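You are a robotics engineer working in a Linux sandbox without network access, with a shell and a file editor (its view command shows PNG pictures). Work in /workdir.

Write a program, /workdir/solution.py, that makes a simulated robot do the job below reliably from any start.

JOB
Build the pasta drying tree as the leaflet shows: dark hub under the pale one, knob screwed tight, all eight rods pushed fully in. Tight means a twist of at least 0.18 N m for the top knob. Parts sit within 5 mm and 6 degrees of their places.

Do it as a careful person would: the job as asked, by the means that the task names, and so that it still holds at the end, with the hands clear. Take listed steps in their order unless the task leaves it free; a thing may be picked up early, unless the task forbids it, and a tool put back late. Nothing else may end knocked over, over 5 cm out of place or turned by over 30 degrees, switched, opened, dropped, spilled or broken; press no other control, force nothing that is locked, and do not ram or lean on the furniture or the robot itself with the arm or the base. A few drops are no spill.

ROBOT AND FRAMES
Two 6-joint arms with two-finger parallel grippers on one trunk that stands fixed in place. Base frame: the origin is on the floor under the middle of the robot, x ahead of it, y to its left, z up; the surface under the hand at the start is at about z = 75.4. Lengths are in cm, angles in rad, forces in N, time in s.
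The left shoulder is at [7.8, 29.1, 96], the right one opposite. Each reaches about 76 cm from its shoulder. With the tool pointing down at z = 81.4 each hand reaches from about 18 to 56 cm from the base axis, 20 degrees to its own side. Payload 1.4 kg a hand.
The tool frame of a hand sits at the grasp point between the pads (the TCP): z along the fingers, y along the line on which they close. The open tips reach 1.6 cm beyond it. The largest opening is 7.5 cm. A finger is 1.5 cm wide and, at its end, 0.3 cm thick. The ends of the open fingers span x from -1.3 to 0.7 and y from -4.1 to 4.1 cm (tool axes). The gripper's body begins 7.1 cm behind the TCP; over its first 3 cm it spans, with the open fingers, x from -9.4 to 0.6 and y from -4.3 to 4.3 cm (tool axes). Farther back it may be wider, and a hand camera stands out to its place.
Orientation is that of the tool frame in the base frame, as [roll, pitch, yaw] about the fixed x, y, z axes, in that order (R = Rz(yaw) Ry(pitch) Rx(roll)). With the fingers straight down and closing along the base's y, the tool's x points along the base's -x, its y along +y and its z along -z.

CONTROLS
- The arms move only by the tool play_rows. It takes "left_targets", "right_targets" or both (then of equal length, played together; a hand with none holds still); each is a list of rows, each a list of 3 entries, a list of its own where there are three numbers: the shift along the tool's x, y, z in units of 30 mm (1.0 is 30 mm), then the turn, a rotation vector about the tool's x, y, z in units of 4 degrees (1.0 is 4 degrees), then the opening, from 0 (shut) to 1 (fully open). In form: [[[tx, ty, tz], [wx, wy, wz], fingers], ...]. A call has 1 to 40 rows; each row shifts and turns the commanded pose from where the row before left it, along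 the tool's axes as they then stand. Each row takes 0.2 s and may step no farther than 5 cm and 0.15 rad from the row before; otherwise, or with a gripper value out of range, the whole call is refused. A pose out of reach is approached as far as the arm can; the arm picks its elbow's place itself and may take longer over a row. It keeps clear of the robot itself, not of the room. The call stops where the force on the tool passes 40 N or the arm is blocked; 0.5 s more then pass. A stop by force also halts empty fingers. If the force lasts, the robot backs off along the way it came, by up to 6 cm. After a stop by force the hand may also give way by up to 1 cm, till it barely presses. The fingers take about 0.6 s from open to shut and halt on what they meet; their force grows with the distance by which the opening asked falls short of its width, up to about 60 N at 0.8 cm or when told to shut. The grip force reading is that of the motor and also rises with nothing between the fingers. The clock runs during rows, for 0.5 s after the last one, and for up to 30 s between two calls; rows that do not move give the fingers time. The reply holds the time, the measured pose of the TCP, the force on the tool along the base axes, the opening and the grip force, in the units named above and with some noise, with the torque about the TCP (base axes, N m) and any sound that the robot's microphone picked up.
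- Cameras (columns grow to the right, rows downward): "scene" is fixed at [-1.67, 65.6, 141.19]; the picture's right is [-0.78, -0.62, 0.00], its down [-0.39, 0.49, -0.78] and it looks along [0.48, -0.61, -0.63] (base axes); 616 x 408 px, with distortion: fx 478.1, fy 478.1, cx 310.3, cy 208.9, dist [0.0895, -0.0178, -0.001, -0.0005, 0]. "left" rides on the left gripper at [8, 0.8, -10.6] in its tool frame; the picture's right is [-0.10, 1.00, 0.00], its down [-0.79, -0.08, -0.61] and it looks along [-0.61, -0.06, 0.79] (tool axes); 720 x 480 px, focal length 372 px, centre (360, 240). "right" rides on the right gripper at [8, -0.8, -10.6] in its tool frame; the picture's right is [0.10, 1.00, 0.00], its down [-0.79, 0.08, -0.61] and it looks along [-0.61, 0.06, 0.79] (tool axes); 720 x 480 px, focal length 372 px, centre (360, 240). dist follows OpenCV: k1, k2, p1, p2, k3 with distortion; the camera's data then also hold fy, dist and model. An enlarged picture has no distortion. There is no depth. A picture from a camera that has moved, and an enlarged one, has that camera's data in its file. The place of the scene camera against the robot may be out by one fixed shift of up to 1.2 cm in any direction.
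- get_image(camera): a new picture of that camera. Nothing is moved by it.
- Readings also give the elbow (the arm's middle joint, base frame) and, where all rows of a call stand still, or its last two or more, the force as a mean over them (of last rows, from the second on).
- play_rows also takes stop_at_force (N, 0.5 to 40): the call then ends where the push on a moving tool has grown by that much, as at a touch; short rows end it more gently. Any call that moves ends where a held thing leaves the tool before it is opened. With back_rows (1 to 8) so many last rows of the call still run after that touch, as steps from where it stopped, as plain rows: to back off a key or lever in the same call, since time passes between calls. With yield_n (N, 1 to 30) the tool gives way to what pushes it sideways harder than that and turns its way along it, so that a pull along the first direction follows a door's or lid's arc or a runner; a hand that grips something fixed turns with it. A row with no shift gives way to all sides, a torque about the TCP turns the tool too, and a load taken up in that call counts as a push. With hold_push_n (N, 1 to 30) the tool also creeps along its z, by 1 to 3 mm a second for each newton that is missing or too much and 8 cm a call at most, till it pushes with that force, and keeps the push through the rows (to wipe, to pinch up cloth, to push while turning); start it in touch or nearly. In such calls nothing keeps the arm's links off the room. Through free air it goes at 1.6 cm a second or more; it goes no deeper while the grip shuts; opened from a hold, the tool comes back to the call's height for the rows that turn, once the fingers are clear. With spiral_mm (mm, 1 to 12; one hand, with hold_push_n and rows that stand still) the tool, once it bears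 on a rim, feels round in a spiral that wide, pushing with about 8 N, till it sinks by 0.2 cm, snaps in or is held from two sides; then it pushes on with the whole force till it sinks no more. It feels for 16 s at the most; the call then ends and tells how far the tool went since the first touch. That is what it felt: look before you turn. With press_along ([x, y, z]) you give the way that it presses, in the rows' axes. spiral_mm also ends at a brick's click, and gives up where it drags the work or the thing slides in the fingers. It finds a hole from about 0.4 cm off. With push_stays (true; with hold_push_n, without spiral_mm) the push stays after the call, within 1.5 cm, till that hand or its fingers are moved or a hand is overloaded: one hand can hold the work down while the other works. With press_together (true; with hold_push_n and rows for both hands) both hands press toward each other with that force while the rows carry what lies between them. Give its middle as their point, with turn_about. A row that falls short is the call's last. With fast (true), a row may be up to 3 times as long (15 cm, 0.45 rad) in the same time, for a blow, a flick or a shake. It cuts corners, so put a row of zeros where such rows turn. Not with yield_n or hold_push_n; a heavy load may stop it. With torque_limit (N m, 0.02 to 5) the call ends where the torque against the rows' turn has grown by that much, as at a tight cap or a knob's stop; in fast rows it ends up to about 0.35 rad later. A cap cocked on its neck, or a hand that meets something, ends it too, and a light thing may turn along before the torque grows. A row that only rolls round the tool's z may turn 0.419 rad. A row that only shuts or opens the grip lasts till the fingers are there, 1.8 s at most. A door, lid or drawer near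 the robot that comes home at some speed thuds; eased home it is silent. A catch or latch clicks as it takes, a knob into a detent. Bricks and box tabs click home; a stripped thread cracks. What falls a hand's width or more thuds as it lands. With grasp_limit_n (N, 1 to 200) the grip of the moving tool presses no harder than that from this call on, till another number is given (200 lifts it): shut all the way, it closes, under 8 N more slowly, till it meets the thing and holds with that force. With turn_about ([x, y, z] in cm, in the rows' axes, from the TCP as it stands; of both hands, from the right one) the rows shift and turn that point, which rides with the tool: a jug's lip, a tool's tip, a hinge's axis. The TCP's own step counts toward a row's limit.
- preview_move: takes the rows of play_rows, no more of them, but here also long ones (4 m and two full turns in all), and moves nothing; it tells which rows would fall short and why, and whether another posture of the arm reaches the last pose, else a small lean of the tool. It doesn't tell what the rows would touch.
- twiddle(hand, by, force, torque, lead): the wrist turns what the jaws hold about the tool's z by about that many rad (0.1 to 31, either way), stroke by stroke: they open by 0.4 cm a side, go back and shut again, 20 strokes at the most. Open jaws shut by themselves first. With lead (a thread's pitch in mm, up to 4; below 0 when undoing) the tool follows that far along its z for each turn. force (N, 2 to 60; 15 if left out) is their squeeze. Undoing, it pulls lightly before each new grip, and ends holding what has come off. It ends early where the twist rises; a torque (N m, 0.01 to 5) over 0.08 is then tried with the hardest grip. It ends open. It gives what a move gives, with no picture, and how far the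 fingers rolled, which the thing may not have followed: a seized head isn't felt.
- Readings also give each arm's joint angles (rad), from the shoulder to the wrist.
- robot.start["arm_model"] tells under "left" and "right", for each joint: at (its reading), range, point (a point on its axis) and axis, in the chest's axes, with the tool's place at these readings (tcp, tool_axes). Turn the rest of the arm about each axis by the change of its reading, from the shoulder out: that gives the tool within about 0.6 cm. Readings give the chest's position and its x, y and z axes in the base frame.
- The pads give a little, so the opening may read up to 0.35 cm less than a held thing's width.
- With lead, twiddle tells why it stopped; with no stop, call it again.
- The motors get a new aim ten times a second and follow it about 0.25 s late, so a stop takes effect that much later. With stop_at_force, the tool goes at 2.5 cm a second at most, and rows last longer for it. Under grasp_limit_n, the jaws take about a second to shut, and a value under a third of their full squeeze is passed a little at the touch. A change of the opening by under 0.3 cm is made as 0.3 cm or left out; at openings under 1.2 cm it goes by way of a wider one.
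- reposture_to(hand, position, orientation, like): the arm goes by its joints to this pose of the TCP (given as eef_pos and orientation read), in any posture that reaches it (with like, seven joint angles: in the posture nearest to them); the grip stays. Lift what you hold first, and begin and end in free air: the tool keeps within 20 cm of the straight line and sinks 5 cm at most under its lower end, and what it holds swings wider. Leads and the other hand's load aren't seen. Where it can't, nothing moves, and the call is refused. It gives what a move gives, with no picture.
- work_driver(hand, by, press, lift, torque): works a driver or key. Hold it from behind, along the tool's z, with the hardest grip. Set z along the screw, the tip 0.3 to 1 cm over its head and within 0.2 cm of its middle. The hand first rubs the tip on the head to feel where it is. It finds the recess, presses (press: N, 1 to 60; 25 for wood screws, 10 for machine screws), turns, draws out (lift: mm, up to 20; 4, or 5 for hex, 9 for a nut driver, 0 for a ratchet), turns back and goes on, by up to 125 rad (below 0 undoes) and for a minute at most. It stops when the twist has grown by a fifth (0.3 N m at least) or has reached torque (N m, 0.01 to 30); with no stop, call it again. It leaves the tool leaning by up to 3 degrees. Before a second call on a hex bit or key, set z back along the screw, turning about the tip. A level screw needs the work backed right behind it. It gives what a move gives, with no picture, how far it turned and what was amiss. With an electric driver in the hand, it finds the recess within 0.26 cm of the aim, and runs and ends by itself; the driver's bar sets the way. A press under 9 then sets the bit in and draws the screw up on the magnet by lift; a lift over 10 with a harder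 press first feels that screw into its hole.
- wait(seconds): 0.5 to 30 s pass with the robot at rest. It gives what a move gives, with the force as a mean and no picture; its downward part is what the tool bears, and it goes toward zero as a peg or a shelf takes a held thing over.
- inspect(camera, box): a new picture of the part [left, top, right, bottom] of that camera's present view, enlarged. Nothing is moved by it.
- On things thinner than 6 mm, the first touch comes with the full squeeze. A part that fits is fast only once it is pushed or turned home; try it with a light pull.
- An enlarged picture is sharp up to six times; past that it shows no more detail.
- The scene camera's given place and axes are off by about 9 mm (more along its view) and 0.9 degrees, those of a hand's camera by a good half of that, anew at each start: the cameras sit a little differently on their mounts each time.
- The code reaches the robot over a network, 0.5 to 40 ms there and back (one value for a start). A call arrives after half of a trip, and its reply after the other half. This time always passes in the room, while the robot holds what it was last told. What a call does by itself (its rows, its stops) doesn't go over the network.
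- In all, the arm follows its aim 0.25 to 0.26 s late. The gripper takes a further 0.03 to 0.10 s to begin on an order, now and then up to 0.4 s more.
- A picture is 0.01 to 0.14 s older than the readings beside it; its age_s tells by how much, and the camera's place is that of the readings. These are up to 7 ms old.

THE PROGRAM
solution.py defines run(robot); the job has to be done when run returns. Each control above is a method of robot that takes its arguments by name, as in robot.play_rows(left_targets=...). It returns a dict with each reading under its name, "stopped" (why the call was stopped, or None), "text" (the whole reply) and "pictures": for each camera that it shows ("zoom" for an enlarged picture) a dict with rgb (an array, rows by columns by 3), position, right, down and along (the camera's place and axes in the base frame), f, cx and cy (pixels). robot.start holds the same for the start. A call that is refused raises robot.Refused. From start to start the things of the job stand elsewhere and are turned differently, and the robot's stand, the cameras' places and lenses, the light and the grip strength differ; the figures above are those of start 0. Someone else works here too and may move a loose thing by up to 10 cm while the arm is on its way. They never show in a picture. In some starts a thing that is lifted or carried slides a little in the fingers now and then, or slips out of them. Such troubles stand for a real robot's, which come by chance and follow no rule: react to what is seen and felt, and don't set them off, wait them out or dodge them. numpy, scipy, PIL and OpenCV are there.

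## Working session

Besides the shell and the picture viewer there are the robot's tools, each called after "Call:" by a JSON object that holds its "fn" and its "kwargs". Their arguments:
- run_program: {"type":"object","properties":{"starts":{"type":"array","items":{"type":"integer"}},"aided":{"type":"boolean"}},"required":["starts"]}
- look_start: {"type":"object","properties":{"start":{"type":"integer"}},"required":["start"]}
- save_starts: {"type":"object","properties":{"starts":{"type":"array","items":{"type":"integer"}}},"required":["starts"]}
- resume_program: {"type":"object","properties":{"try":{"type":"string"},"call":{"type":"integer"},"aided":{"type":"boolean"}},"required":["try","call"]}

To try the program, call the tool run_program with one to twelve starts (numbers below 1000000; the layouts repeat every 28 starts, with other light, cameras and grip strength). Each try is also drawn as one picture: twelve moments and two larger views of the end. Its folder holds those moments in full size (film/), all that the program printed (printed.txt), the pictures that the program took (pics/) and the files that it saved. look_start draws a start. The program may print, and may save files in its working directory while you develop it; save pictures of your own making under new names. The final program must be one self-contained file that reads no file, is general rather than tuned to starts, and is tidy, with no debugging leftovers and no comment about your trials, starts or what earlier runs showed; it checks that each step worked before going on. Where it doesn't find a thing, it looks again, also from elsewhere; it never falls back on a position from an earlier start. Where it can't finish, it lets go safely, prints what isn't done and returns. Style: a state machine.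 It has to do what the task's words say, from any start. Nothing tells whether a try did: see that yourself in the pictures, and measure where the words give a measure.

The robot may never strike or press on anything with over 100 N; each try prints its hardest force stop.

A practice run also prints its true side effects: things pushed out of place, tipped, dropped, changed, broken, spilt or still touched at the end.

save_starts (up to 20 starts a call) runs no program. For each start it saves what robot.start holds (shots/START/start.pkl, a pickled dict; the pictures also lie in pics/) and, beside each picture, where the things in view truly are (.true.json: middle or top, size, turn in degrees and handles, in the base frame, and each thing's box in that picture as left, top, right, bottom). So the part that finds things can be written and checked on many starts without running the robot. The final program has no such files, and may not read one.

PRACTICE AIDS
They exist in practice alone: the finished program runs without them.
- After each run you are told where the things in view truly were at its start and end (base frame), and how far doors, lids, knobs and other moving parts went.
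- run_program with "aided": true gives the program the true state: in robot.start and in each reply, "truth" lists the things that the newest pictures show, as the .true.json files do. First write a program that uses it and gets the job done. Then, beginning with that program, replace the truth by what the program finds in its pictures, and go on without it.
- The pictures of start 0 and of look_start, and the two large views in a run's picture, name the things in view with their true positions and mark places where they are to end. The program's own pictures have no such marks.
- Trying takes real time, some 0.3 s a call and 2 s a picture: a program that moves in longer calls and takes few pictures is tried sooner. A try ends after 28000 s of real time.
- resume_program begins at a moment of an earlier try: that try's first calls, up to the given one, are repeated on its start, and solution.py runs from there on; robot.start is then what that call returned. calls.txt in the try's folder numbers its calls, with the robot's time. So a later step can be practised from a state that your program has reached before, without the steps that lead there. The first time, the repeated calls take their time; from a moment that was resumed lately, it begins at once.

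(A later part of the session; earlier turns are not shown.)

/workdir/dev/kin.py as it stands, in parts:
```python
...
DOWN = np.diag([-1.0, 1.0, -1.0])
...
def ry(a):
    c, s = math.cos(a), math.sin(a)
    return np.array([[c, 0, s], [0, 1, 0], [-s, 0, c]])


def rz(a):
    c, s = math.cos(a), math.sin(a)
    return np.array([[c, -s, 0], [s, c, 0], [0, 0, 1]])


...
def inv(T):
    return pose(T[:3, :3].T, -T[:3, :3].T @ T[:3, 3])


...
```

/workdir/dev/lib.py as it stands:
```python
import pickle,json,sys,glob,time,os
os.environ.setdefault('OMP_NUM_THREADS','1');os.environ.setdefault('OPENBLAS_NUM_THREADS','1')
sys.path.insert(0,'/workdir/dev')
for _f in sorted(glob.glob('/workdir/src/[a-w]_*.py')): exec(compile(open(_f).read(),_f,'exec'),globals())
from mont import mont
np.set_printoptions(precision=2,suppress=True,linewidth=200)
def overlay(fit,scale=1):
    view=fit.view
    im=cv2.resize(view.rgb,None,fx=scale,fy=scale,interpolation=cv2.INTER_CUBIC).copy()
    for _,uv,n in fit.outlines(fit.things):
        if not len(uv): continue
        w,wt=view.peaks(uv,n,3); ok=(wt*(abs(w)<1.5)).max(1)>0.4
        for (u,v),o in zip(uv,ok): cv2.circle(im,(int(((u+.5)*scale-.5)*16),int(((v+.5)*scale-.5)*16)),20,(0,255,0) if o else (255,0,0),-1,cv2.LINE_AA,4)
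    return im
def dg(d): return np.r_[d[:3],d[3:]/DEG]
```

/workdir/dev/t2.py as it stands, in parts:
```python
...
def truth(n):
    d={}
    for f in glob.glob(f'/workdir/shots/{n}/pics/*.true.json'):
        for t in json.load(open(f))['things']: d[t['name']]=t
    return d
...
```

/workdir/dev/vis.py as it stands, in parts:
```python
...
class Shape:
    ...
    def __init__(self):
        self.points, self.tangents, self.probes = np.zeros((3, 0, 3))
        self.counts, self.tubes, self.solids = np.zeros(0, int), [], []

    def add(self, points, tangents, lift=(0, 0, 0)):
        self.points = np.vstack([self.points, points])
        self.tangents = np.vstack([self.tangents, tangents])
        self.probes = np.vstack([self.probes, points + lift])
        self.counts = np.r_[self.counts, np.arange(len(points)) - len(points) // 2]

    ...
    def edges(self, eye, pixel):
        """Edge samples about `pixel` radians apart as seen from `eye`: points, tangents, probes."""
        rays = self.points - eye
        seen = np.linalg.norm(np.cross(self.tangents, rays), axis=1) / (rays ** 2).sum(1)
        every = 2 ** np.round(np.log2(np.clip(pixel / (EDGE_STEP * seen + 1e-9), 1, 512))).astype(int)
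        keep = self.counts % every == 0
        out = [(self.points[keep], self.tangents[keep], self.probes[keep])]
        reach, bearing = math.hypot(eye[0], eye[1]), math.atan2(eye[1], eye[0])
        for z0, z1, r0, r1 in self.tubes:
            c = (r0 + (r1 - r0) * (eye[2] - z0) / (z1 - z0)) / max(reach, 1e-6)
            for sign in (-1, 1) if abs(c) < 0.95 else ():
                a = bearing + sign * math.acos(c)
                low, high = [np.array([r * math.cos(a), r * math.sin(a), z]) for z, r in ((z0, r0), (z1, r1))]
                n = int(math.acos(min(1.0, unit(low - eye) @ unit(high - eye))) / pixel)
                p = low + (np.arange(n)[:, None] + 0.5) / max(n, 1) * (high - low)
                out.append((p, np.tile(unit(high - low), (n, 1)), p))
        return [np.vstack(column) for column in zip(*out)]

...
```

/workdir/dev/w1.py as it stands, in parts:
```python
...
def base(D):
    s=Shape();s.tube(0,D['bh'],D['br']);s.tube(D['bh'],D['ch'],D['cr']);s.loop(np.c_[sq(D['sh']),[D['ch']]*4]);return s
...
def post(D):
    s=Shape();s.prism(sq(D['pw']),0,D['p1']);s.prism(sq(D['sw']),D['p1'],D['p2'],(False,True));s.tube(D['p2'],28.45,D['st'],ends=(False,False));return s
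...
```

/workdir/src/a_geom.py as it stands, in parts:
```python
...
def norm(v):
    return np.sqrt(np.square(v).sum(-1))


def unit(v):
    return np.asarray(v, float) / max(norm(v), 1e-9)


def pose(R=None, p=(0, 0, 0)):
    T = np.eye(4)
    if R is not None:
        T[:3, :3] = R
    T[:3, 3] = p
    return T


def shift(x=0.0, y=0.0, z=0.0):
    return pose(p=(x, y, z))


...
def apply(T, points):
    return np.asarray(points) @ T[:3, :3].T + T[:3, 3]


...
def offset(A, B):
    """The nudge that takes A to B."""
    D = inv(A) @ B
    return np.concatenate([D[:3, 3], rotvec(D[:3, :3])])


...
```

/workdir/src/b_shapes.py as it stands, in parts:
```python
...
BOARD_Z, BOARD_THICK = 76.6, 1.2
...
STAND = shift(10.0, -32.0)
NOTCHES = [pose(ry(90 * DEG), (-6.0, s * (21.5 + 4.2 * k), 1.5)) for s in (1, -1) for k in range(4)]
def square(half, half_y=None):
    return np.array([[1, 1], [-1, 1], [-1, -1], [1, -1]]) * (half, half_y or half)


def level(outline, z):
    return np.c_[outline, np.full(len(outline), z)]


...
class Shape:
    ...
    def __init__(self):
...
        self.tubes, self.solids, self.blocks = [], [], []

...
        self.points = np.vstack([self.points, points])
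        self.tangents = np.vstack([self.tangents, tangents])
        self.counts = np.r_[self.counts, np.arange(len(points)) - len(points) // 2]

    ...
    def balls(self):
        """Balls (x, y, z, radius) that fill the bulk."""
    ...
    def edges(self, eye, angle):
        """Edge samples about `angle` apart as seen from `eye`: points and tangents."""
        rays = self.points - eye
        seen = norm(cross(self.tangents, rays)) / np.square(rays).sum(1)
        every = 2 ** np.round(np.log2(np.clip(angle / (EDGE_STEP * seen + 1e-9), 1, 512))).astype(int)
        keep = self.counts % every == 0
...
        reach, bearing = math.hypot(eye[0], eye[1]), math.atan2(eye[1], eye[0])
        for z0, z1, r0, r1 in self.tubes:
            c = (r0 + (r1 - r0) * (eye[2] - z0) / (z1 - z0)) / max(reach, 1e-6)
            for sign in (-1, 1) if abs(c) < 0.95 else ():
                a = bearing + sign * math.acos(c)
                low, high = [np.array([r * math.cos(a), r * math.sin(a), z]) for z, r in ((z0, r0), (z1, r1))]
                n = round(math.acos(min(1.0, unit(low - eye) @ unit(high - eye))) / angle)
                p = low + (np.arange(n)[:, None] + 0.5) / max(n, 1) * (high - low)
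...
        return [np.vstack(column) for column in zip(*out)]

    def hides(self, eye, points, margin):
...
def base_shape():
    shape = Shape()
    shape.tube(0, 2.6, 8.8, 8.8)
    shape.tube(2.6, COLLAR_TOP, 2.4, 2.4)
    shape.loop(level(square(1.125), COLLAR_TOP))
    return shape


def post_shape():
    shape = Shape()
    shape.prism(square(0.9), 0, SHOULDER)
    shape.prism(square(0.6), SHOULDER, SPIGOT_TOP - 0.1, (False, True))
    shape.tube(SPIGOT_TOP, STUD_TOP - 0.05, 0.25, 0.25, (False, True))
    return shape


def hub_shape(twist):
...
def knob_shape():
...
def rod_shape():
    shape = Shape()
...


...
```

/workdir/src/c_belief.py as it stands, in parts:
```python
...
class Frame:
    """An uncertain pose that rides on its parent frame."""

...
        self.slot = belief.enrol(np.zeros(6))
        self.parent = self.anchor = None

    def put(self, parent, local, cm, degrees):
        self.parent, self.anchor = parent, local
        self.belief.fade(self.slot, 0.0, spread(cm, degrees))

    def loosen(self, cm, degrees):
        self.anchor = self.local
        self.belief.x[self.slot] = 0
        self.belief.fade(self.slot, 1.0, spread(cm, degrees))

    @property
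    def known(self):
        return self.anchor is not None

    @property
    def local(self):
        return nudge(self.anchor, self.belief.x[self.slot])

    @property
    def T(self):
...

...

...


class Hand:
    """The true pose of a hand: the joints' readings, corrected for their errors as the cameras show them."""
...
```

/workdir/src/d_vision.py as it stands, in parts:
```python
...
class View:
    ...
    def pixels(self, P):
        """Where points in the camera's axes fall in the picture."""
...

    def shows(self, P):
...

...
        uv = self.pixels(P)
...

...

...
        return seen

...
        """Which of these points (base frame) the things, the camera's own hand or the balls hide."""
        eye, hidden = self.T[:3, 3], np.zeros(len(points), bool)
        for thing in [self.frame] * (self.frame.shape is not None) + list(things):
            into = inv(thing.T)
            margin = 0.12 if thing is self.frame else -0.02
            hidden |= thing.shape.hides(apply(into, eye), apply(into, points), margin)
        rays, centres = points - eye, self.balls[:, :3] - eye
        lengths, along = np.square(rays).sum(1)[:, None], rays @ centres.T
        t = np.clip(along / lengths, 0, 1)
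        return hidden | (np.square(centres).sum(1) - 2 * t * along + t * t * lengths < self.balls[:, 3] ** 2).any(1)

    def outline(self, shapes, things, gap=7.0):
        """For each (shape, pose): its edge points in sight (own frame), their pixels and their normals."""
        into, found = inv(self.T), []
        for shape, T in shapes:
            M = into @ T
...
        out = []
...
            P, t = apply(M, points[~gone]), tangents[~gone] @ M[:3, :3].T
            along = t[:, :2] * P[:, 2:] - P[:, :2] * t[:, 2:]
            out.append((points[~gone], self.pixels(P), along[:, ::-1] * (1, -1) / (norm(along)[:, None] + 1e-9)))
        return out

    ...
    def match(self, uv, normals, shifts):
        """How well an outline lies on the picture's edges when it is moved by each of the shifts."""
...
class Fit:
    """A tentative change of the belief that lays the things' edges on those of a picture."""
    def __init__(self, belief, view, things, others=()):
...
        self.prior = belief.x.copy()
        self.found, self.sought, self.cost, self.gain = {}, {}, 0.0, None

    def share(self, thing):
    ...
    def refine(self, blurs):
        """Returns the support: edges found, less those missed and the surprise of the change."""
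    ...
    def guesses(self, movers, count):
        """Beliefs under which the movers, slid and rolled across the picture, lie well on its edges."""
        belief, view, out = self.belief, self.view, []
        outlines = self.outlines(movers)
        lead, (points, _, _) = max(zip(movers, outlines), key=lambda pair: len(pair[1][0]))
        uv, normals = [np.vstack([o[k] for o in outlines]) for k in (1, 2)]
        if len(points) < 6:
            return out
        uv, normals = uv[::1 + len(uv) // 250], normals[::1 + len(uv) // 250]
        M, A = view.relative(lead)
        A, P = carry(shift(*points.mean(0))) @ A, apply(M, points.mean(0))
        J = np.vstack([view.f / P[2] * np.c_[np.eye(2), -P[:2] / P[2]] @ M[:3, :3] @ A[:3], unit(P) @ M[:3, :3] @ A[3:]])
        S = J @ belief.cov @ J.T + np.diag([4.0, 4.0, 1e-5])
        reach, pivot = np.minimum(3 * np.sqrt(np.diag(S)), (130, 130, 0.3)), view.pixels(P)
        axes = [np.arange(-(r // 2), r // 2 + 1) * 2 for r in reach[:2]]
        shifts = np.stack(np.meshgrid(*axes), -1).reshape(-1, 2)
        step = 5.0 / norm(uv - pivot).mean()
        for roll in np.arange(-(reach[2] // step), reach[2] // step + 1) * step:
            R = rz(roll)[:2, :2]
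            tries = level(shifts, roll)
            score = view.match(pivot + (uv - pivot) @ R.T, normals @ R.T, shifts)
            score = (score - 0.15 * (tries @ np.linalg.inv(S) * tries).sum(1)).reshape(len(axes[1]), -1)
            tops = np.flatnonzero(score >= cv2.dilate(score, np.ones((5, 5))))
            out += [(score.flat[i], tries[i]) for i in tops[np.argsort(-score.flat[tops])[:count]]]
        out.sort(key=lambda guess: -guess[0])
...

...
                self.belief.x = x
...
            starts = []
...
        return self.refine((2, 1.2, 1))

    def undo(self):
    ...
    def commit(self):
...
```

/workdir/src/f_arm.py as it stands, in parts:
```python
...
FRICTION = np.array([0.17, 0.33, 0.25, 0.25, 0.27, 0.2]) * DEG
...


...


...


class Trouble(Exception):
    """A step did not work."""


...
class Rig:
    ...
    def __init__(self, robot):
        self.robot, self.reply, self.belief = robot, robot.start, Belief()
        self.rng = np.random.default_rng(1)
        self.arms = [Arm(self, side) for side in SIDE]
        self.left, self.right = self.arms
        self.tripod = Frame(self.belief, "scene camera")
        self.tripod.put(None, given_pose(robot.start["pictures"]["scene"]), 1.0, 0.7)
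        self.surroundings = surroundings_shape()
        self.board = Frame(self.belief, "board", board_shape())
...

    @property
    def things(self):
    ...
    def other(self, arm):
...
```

```bash
cd /workdir; python3 - <<'E'
p='/workdir/src/d_vision.py';s=open(p).read()
s=s.replace('''    def search(self, movers, count=3):
        results = []
        for x in [self.belief.x] + self.guesses(movers, count):
            self.belief.x = x
            results.append((self.refine((6, 3.5, 2)), self.belief.x))
        self.belief.x = max(results, key=lambda result: result[0])[1]
        return self.refine((2, 1.2, 1))
''','''    def search(self, *groups, count=3):
        """Refines from the best first guesses for each group of things in turn."""
        starts, best = [self.belief.x], (-np.inf, self.belief.x)
        for movers in groups:
            self.belief.x = best[1]
            for x in starts + self.guesses(movers, count):
                self.belief.x = x
                best = max(best, (self.refine((6, 3.5, 2)), self.belief.x), key=lambda result: result[0])
            starts = []
        self.belief.x = best[1]
        return self.refine((2, 1.2, 1))
''')
s=s.replace('''        out.sort(key=lambda guess: -guess[0])
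        return [belief.x + belief.cov @ J.T @ np.linalg.solve(S, d) for _, d in out[:count]]
''','''        out.sort(key=lambda guess: -guess[0])
        apart = [d for score, d in out[:count] if score > 0.5 * out[0][0] and (norm(d[:2]) > 5 or d[2])]
        return [belief.x + belief.cov @ J.T @ np.linalg.solve(S, d) for d in apart]
''')
s=s.replace('''        self.belief, self.view, self.things, self.others = belief, view, list(things), list(others)
''','''        self.belief, self.view = belief, view
        self.things, self.others = [[t for t in some if view.may_show(t)] for some in (things, others)]
''')
s=s.replace('''    def blocked(self, points, things, own=None):''','''    def may_show(self, thing):
        P = apply(inv(self.T) @ thing.T, np.vstack([thing.shape.corners, thing.shape.points[:1]]))
        uv = self.pixels(P)
        return P[:, 2].max() > 1 and (uv.max(0) > -100).all() and (uv.min(0) < self.size + 100).all()

    def tones(self, points):
        uv = self.pixels(apply(inv(self.T), points)).round().astype(int).clip(0, self.size - 1)
        return self.tone[uv[:, 1], uv[:, 0]]

    def sees(self, points, things):
        seen = self.shows(apply(inv(self.T), points))
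        seen[seen] = ~self.blocked(points[seen], things)
        return seen

    def blocked(self, points, things):''')
s=s.replace("[self.frame] * (self.frame.shape is not None and self.frame is not own) + list(things)","[self.frame] * (self.frame.shape is not None) + list(things)")
s=s.replace('''        into, found = inv(self.T), []
        for shape, T in shapes:
            M = into @ T
            points, tangents, probes = shape.edges(inv(M)[:3, 3], gap / self.f)
            keep = self.shows(apply(M, points))
            found.append((M, points[keep], tangents[keep], apply(T, probes[keep])))
        hidden = self.blocked(np.vstack([f[3] for f in found]), things)
''','''        into, found = inv(self.T), []
        for shape, T in shapes:
            M = into @ T
            eye = inv(M)[:3, 3]
            points, tangents = shape.edges(eye, gap / self.f)
            keep = self.shows(apply(M, points)) & ~shape.hides(eye, points, -0.02)
            found.append((M, points[keep], tangents[keep], apply(T, points[keep])))
        hidden = self.blocked(np.vstack([np.zeros((0, 3))] + [f[3] for f in found]), things)
''')
s=s.replace("for (M, points, tangents, _), gone in zip(found, np.split(hidden, np.cumsum([len(f[1]) for f in found]))):","for (M, points, tangents, _), gone in zip(found, np.split(hidden, np.cumsum([len(f[1]) for f in found], dtype=int))):")
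open(p,'w').write(s)
p='/workdir/src/b_shapes.py';s=open(p).read()
s=s.replace('''        self.points, self.tangents, self.probes = np.zeros((3, 0, 3))
        self.counts, self.corners = np.zeros(0, int), np.zeros((0, 3))
''','''        self.points, self.tangents, self.corners = np.zeros((3, 0, 3))
        self.counts = np.zeros(0, int)
''')
s=s.replace("def add(self, points, tangents, lift):","def add(self, points, tangents):").replace("        self.probes = np.vstack([self.probes, points + lift])\n","")
s=s.replace(", lift=(0, 0, 0))",")").replace(", lift)",")")
s=s.replace("points, tangents and probes","points and tangents").replace("out = [(self.points[keep], self.tangents[keep], self.probes[keep])]","out = [(self.points[keep], self.tangents[keep])]").replace("out.append((p, np.tile(unit(high - low), (n, 1)), p))","out.append((p, np.tile(unit(high - low), (n, 1))))")
open(p,'w').write(s)
p='/workdir/src/c_belief.py';s=open(p).read()
s=s.replace('''    def __init__(self, belief, name, shape=None, colour=None):
        self.belief, self.name, self.shape, self.colour = belief, name, shape, colour
''','''    def __init__(self, belief, name, shape=None):
        self.belief, self.name, self.shape = belief, name, shape
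''')
s=s.replace('''
    def rides_on(self, other):
        return self is other or (isinstance(self.parent, Frame) and self.parent.rides_on(other)) or self.parent is other
''','''

class Part(Frame):
    """A loose part: its colour, the ways it may lie on a level top, and whether it is round."""

    def __init__(self, belief, name, shape, colour, rests, is_round=False):
        super().__init__(belief, name, shape)
        self.colour, self.rests, self.turns = np.array(colour), rests, np.array([1, 1, 0 if is_round else 1])
        self.middle = (shape.corners.min(0) + shape.corners.max(0)) / 2
''')
open(p,'w').write(s)
p='/workdir/src/f_arm.py';s=open(p).read()
a=s.index('        self.base = Frame(');b=s.index('    @property\n    def things')
s=s[:a]+'''        self.base = Part(self.belief, "base", base_shape(), MARBLE, upright(90, 15))
        self.post = Part(self.belief, "post", post_shape(), PALE, lying(360, 4))
        self.hubs = [Part(self.belief, name, hub_shape(twist * DEG), colour, upright(90, 10) + lying(180, 15))
                     for name, twist, colour in (("dark hub", 0, DARK), ("pale hub", 45, PALE))]
        self.knob = Part(self.belief, "knob", knob_shape(), DARK, [np.eye(3), DOWN] + lying(360, 30), True)
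        self.rods = [Part(self.belief, f"rod {k + 1}", rod_shape(), PALE, lying(180, 5), True) for k in range(8)]

'''+s[b:]
s=s.replace('''

class Trouble(Exception):''','''MARBLE, DARK, PALE = (0.42, 0.21, -0.02), (-0.55, 0.41, -0.07), (0.0, 0.56, 0.02)


def upright(period, step):
    return [rz(a * DEG) for a in range(0, period, step)]


def lying(period, step):
    return [R @ ry(90 * DEG) for R in upright(period, step)]


class Trouble(Exception):''')
open(p,'w').write(s)
E
cat > src/g_look.py <<'E'
# ---------------------------------------------------------------- finding things

BOARD_TONE, TONE_DOUBT = np.array([4.8, -0.17, 0.04]), np.array([0.3, 0.11, 0.035])
SEEN, MISSED = 0.6, 0.45


def grid(x0, x1, y0, y1, step):
    return np.stack(np.meshgrid(np.arange(x0, x1, step), np.arange(y0, y1, step), indexing="ij"), -1).reshape(-1, 2)


class Scout(Rig):
    """Keeps the belief true by looking."""

    def rough_board(self, views):
        """The board's pose from where the pictures are blue."""
        points, blue = level(grid(0, 128, -64, 64, 1.0), BOARD_Z), np.zeros(128 * 128, np.float32)
        for view in views:
            warmth = view.tones(points)[:, 1]
            blue += view.sees(points, []) * ((warmth < -0.06) - 0.5 * (warmth > 0.15) - 0.15)
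        blue, best = blue.reshape(128, 128), (-np.inf, None)
        for yaw in np.arange(-90, 90, 3) * DEG:
            inside = (np.abs(grid(-42, 43, -42, 43, 1.0) @ rz(yaw)[:2, :2]) < (16, 38)).all(1)
            score = cv2.filter2D(blue, -1, inside.reshape(85, 85).astype(np.float32), borderType=cv2.BORDER_CONSTANT)
            best = max(best, (score.max(), pose(rz(yaw), points[score.argmax()])), key=lambda pair: pair[0])
        return best[1]

    def find_board(self, views):
        """Fits the board, with the rods on their racks and the post in its stand, and so checks the cameras."""
        self.board.put(None, self.rough_board(views), (2.5, 2.5, 0.4), (0.05, 0.05, 3))
        self.post.put(self.board, STAND, 0.05, 0.5)
        for rod, notch in zip(self.rods, NOTCHES):
            rod.put(self.board, notch, (0.02, 0.04, 0.3), 0.15 * rod.turns)
        fitted = []
        for view in views + views:
            if view not in fitted:
                fit = Fit(self.belief, view, self.things)
                fit.search(fit.things, count=5)
                if sum(fit.found.values()) > max(120, SEEN * sum(fit.sought.values())):
                    fit.commit()
                    fitted.append(view)
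                else:
                    fit.undo()
        return fitted

    def examine(self, view, *targets):
        """Fits a picture; what it plainly does not show as believed is left out. Returns the targets seen."""
        fit = Fit(self.belief, view, self.things)
        fit.search(*[[t] for t in targets if t in fit.things] or [fit.things])
        shares = {t: fit.share(t) for t in fit.things if fit.sought.get(t, 0) >= 10}
        doubted = [t for t, share in shares.items() if share < MISSED]
        if doubted:
            fit.things, fit.others = [t for t in fit.things if t not in doubted], doubted
            fit.refine((2, 1.2, 1))
        if fit.gain is None or fit.cost > 150:
            fit.undo()
            return []
        fit.commit()
        return [t for t in targets if shares.get(t, 0) > SEEN]

    def likeness(self, view, part, points):
        """How much the picture has the part's colour at these points; the board serves as the measure."""
        samples = apply(self.board.T, level(grid(-14, 15, -36, 37, 2.0), 0.05))
        samples = samples[view.sees(samples, self.things)]
        measure = np.median(view.tones(samples), axis=0) if len(samples) > 20 else BOARD_TONE
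        return np.exp(-0.5 * np.square((view.tones(points) - measure - part.colour) / TONE_DOUBT).sum(1))

    def ground(self, xy):
        """The height of what lies under these places, in the board's frame."""
        z = np.where((np.abs(xy) < (16, 38)).all(1), 0.0, -BOARD_THICK)
        return np.where(norm(xy - self.base.local[:2, 3]) < 8.8, 2.6, z) if self.base.known else z

    def candidates(self, view, part, area):
        """Poses on the board or the table at which the part would look much like the picture, best first."""
        xy, board, into, out = grid(*area, 0.4), self.board.T, inv(view.T), []
        ground = self.ground(xy)
        for height, rests in itertools.groupby(part.rests, lambda R: np.ptp(part.shape.corners @ R[2]).round(1) / 2):
            rests, places = list(rests), level(xy, ground + height)
            like = self.likeness(view, part, apply(board, places + (0, 0, 0.5 * height * (height < 2))))
            if part is self.base:
                like = np.mean([self.likeness(view, part, apply(board, places + R[0] * 5.5)) for R in upright(360, 45)], 0)
            keep = np.flatnonzero(like > 0.2)
            keep = keep[view.sees(apply(board, places[keep]), self.things)]
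            tiles = np.floor(xy[keep] / 4) @ (1000, 1)
            for tile in np.unique(tiles):
                cells = keep[tiles == tile]
                uv = view.pixels(apply(into @ board, places[cells]))
                poses = [pose(R, places[cells[len(cells) // 2]] - R @ part.middle) for R in rests]
                outlines = view.outline([(part.shape, board @ T) for T in poses], self.things, 6.0)
                for R, (_, at, normals) in zip(rests, outlines):
                    if len(at) > 9:
                        score = view.match(at, normals, uv - uv[len(cells) // 2]) / (len(at) + 10) + 0.15 * like[cells]
                        out.append((score.max(), pose(R, places[cells[score.argmax()]] - R @ part.middle)))
        return [T for _, T in sorted(out, key=lambda pair: -pair[0])]

    def spot(self, view, part, area=(-22, 26, -44, 44)):
        """Seeks a part whose place is not known in an area (x, x, y, y) of the board's frame."""
        part.anchor, tried, best = None, [], (0.0, None)
        doubt = ((0.5, 0.5, 0.02), (0.05, 0.05, 10)) if part is self.base else (0.5, 12 * part.turns)
        for T in self.candidates(view, part, area):
            if sum(norm(T[:3, 3] - other[:3, 3]) < 2 for other in tried) < 4 and len(tried) < 10:
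                tried.append(T)
                part.put(self.board, T, *doubt)
                fit = Fit(self.belief, view, [part], [t for t in self.things if t is not part])
                fit.refine((4, 2.5, 1.5, 1))
                inside = apply(part.T, part.shape.balls[:, :3])
                merit = fit.found.get(part, 0) / (fit.sought.get(part, 0) + 5) - 0.005 * fit.cost
                if merit > max(best[0], SEEN) and self.likeness(view, part, inside).mean() > 0.15:
                    best = (merit, part.local)
                fit.undo()
        part.anchor = None
        if best[1] is not None:
            part.put(self.board, best[1], *doubt)
            self.examine(view, part)
        return part.known


E
cat > dev/t3.py <<'E'
from lib import *
from t2 import truth,R
ims=[]
for n in map(int,sys.argv[1:]) if len(sys.argv)>1 else range(28):
    r=R();r.start=pickle.load(open(f'/workdir/shots/{n}/start.pkl','rb'));g=Scout(r);tr=truth(n);p=tr['square post']['centre'];bx,by=p[0]-9,p[1]+32
    t=time.time();V=[g.view(a,r.start['pictures'][a.side if a else 'scene']) for a in (None,g.left,g.right)]
    T=g.rough_board(V);ok=g.find_board(V)
    s=f"{n} rough {dg(offset(shift(bx-1,by,76.6),T))[[0,1,5]]} {[int(v in ok) for v in V]} {dg(offset(shift(bx-1,by,76.6),g.board.T))[[0,1,2,5]]} {time.time()-t:.1f}s"
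    for part,name in [(g.base,'marble base'),(g.hubs[0],'dark hub'),(g.hubs[1],'pale hub'),(g.knob,'top knob')]:
        t=time.time()
        for i in (1,2,0):
            if V[i] in ok and g.spot(V[i],part): break
        if part.known and name in tr:
            c=apply(part.local,part.middle)+(bx-1,by,76.6);s+=f" | {name[:4]} v{i} {norm(c-tr[name]['centre']):.2f} tilt {math.acos(min(1,part.local[2,2]))/DEG:.0f}/{tr[name]['tilt']} yaw {(math.atan2(part.local[1,0],part.local[0,0])/DEG+45)%90-45:.0f} {time.time()-t:.1f}s"
        else: s+=f" | {name[:4]} NONE {time.time()-t:.1f}s"
    print(s,flush=True)
E
cd dev; (python3 t3.py $(seq 0 13) > /tmp/o1 2>&1 &  python3 t3.py $(seq 14 27) > /tmp/o2 2>&1; wait; cat /tmp/o1 /tmp/o2)
```

```text
0 rough [0. 0. 0.] [1, 1, 1] [ 0.17 -0.12 -0.13  0.84] 2.5s | marb v1 0.12 tilt 0/0 yaw 10 1.4s | dark v0 0.06 tilt 2/0 yaw -1 1.6s | pale v0 0.19 tilt 0/0 yaw -1 3.3s | top  v2 0.52 tilt 5/0 yaw -0 1.2s
1 rough [-2.  0.  0.] [1, 1, 1] [-0.43 -0.03 -0.   -0.03] 2.6s | marb v1 0.15 tilt 0/0 yaw 8 1.7s | dark v0 0.08 tilt 3/0 yaw 24 1.4s | pale v1 0.34 tilt 6/0 yaw -0 1.8s | top  v1 0.57 tilt 89/0 yaw -41 1.0s
2 rough [0. 1. 0.] [1, 1, 1] [ 0.03 -0.   -0.02 -0.63] 2.2s | marb v1 0.10 tilt 0/0 yaw 0 0.8s | dark v1 0.08 tilt 2/0 yaw -1 0.7s | pale v1 0.05 tilt 1/0 yaw -0 1.4s | top  v1 67.60 tilt 86/88 yaw -0 0.8s
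3 rough [-1.  0.  0.] [1, 1, 1] [ 0.07  0.4  -0.2  -0.46] 2.4s | marb v1 0.07 tilt 0/0 yaw 15 0.8s | dark v1 0.30 tilt 1/0 yaw -1 0.7s | pale v1 0.10 tilt 1/0 yaw -1 1.4s | top  v2 0.19 tilt 13/0 yaw 0 1.4s
4 rough [ 1.  0. -3.] [1, 1, 1] [-0.42  0.07 -0.18 -0.06] 1.9s | marb v1 0.10 tilt 0/0 yaw -13 1.0s | dark v1 0.15 tilt 1/0 yaw 1 0.7s | pale v1 0.05 tilt 2/0 yaw 1 1.3s | top  v2 0.27 tilt 88/88 yaw -1 1.0s
5 rough [-1.  2.  0.] [1, 1, 1] [0.23 0.35 0.27 0.89] 2.8s | marb v2 0.12 tilt 0/0 yaw 9 2.5s | dark v1 0.11 tilt 2/0 yaw 3 1.3s | pale v1 18.49 tilt 88/0 yaw 26 1.5s | top  v2 0.16 tilt 3/0 yaw -0 1.6s
6 rough [-1. -3. -3.] [1, 1, 1] [ 0.29 -0.74  0.07 -0.84] 2.8s | marb v1 0.12 tilt 0/0 yaw -12 1.7s | dark v1 0.17 tilt 1/0 yaw 2 0.9s | pale v0 0.25 tilt 3/0 yaw -3 3.6s | top  v2 0.38 tilt 5/0 yaw -0 1.1s
7 rough [ 1. -2.  0.] [1, 1, 1] [-0.12 -0.38 -0.   -0.05] 2.7s | marb v1 0.12 tilt 0/0 yaw -12 1.3s | dark v1 42.66 tilt 90/0 yaw 14 1.1s | pale v0 0.49 tilt 9/0 yaw -8 3.2s | top  v1 49.14 tilt 92/0 yaw 17 0.8s
8 rough [-2.  2.  0.] [1, 1, 1] [0.26 0.45 0.02 0.47] 2.6s | marb v1 0.09 tilt 0/0 yaw 3 1.5s | dark v2 1.00 tilt 2/0 yaw -0 1.5s | pale v1 0.18 tilt 1/0 yaw -0 1.7s | top  v1 4.62 tilt 168/0 yaw -1 0.9s
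9 rough [ 0. -1.  0.] [1, 1, 1] [-0.11 -0.13  0.08  0.65] 2.6s | marb v1 0.14 tilt 0/0 yaw 3 1.5s | dark v1 0.12 tilt 1/0 yaw 2 0.9s | pale v0 0.37 tilt 7/0 yaw 25 3.2s | top  v2 0.19 tilt 4/0 yaw -0 1.1s
10 rough [-1.  0.  0.] [1, 1, 1] [-0.36  0.48 -0.01  0.85] 2.4s | marb v0 0.15 tilt 0/0 yaw -0 2.7s | dark v1 0.08 tilt 1/0 yaw 2 1.0s | pale v0 0.24 tilt 7/0 yaw -1 3.4s | top  NONE 1.2s
11 rough [-1. -1. -3.] [1, 1, 1] [-0.07  0.05 -0.04 -0.17] 1.8s | marb v1 0.08 tilt 0/0 yaw -30 0.8s | dark v2 0.03 tilt 1/0 yaw -1 1.2s | pale v1 0.16 tilt 1/0 yaw -2 1.3s | top  v1 66.81 tilt 87/0 yaw 0 0.5s
12 rough [1. 0. 3.] [1, 1, 1] [ 0.21  0.13 -0.05  0.37] 2.5s | marb v1 0.14 tilt 0/0 yaw 2 1.4s | dark v0 0.06 tilt 1/0 yaw 0 1.5s | pale v0 0.15 tilt 1/0 yaw -2 3.6s | top  v1 0.49 tilt 97/0 yaw -35 0.8s
13 rough [-2. -3.  0.] [1, 1, 1] [ 0.52 -0.75  0.05 -0.55] 2.8s | marb v2 0.15 tilt 0/0 yaw 13 2.5s | dark v1 0.08 tilt 1/0 yaw 1 1.0s | pale v2 0.16 tilt 0/0 yaw 0 3.1s | top  NONE 1.8s
14 rough [-1. -1.  0.] [1, 1, 1] [-0.3  -0.77 -0.13  0.02] 2.6s | marb v1 0.54 tilt 0/0 yaw 15 1.3s | dark v1 0.10 tilt 3/0 yaw 2 0.7s | pale v1 23.15 tilt 73/0 yaw 15 1.4s | top  v1 1.17 tilt 3/0 yaw 0 0.7s
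15 rough [-1. -1.  0.] [1, 1, 1] [-1.27 -0.33 -0.09  0.24] 2.3s | marb v1 0.13 tilt 0/0 yaw -3 1.4s | dark v1 0.10 tilt 0/0 yaw 1 1.0s | pale v1 37.46 tilt 88/0 yaw 24 1.6s | top  v1 0.17 tilt 4/0 yaw 0 0.9s
16 rough [ 1. -1.  3.] [1, 1, 1] [ 0.8  -0.6   0.25 -0.14] 1.7s | marb v0 0.14 tilt 0/0 yaw -15 2.2s | dark v0 0.08 tilt 3/0 yaw 0 1.2s | pale v1 0.11 tilt 2/0 yaw -5 1.1s | top  v1 53.46 tilt 94/0 yaw -5 0.8s
17 rough [ 0. -1.  0.] [1, 1, 1] [ 0.44  0.38 -0.14 -0.59] 2.4s | marb v1 0.11 tilt 0/0 yaw 1 1.4s | dark v1 2.42 tilt 81/0 yaw -2 0.9s | pale v1 0.09 tilt 1/0 yaw -0 1.5s | top  v2 0.94 tilt 84/25 yaw 30 1.1s
18 rough [ 0. -1.  3.] [1, 1, 1] [-0.76  0.09  0.06  0.19] 3.1s | marb v2 0.13 tilt 0/0 yaw -32 2.4s | dark v2 0.21 tilt 1/0 yaw -1 1.7s | pale v1 0.08 tilt 1/0 yaw -1 1.5s | top  v1 0.24 tilt 4/0 yaw 0 0.8s
19 rough [ -1. -17.  -3.] [0, 0, 0] [ -1. -17.   0.  -3.] 5.6s | marb NONE 0.0s | dark NONE 0.0s | pale NONE 0.0s | top  NONE 0.0s
20 rough [0. 0. 0.] [1, 1, 1] [-1.13 -0.19  0.01 -0.13] 2.5s | marb v1 0.10 tilt 0/0 yaw 4 1.6s | dark v0 0.09 tilt 2/0 yaw 0 1.4s | pale v1 0.17 tilt 1/0 yaw -1 1.8s | top  NONE 1.2s
21 rough [-1. -1.  0.] [1, 1, 1] [-0.03 -0.1   0.08  0.52] 2.0s | marb v1 0.20 tilt 0/0 yaw 8 0.9s | dark v1 0.42 tilt 5/0 yaw -1 0.7s | pale v1 0.09 tilt 1/0 yaw -1 1.4s | top  v1 2.53 tilt 91/0 yaw 35 0.7s
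22 rough [0. 0. 0.] [1, 1, 1] [-0.24 -0.4  -0.1  -0.19] 2.2s | marb v1 0.10 tilt 0/0 yaw 13 1.0s | dark v1 0.06 tilt 0/0 yaw -1 0.7s | pale v1 0.04 tilt 0/0 yaw -1 1.4s | top  NONE 1.2s
23 rough [ 0. -2.  0.] [1, 1, 1] [ 0.07 -0.1   0.02 -0.  ] 2.2s | marb v1 0.56 tilt 0/0 yaw -20 1.6s | dark v0 0.15 tilt 3/0 yaw 9 1.5s | pale v1 0.29 tilt 3/0 yaw -0 1.8s | top  v1 1.72 tilt 1/0 yaw 0 1.0s
24 rough [ -1. -20.   3.] [0, 0, 0] [ -1. -20.   0.   3.] 2.9s | marb NONE 0.0s | dark NONE 0.0s | pale NONE 0.0s | top  NONE 0.0s
25 rough [ 0. -2.  0.] [1, 1, 1] [-0.01  0.38  0.01 -0.22] 2.3s | marb v2 0.37 tilt 0/0 yaw 45 2.0s | dark v1 0.11 tilt 0/0 yaw 1 0.9s | pale v0 0.30 tilt 5/0 yaw 38 3.1s | top  v2 0.29 tilt 4/0 yaw -0 1.2s
26 rough [ 0. -1.  0.] [1, 1, 1] [-0.29 -0.35 -0.02  0.02] 3.1s | marb v1 0.11 tilt 0/0 yaw 3 1.4s | dark v2 0.12 tilt 0/0 yaw -0 1.5s | pale v1 0.05 tilt 1/0 yaw 0 1.5s | top  NONE 1.5s
27 rough [-1.  1.  0.] [1, 1, 1] [0.23 0.56 0.21 0.6 ] 1.8s | marb v1 0.37 tilt 0/0 yaw -15 0.9s | dark v1 0.37 tilt 3/0 yaw -2 0.7s | pale v1 0.11 tilt 2/0 yaw -1 1.3s | top  NONE 1.2s
```

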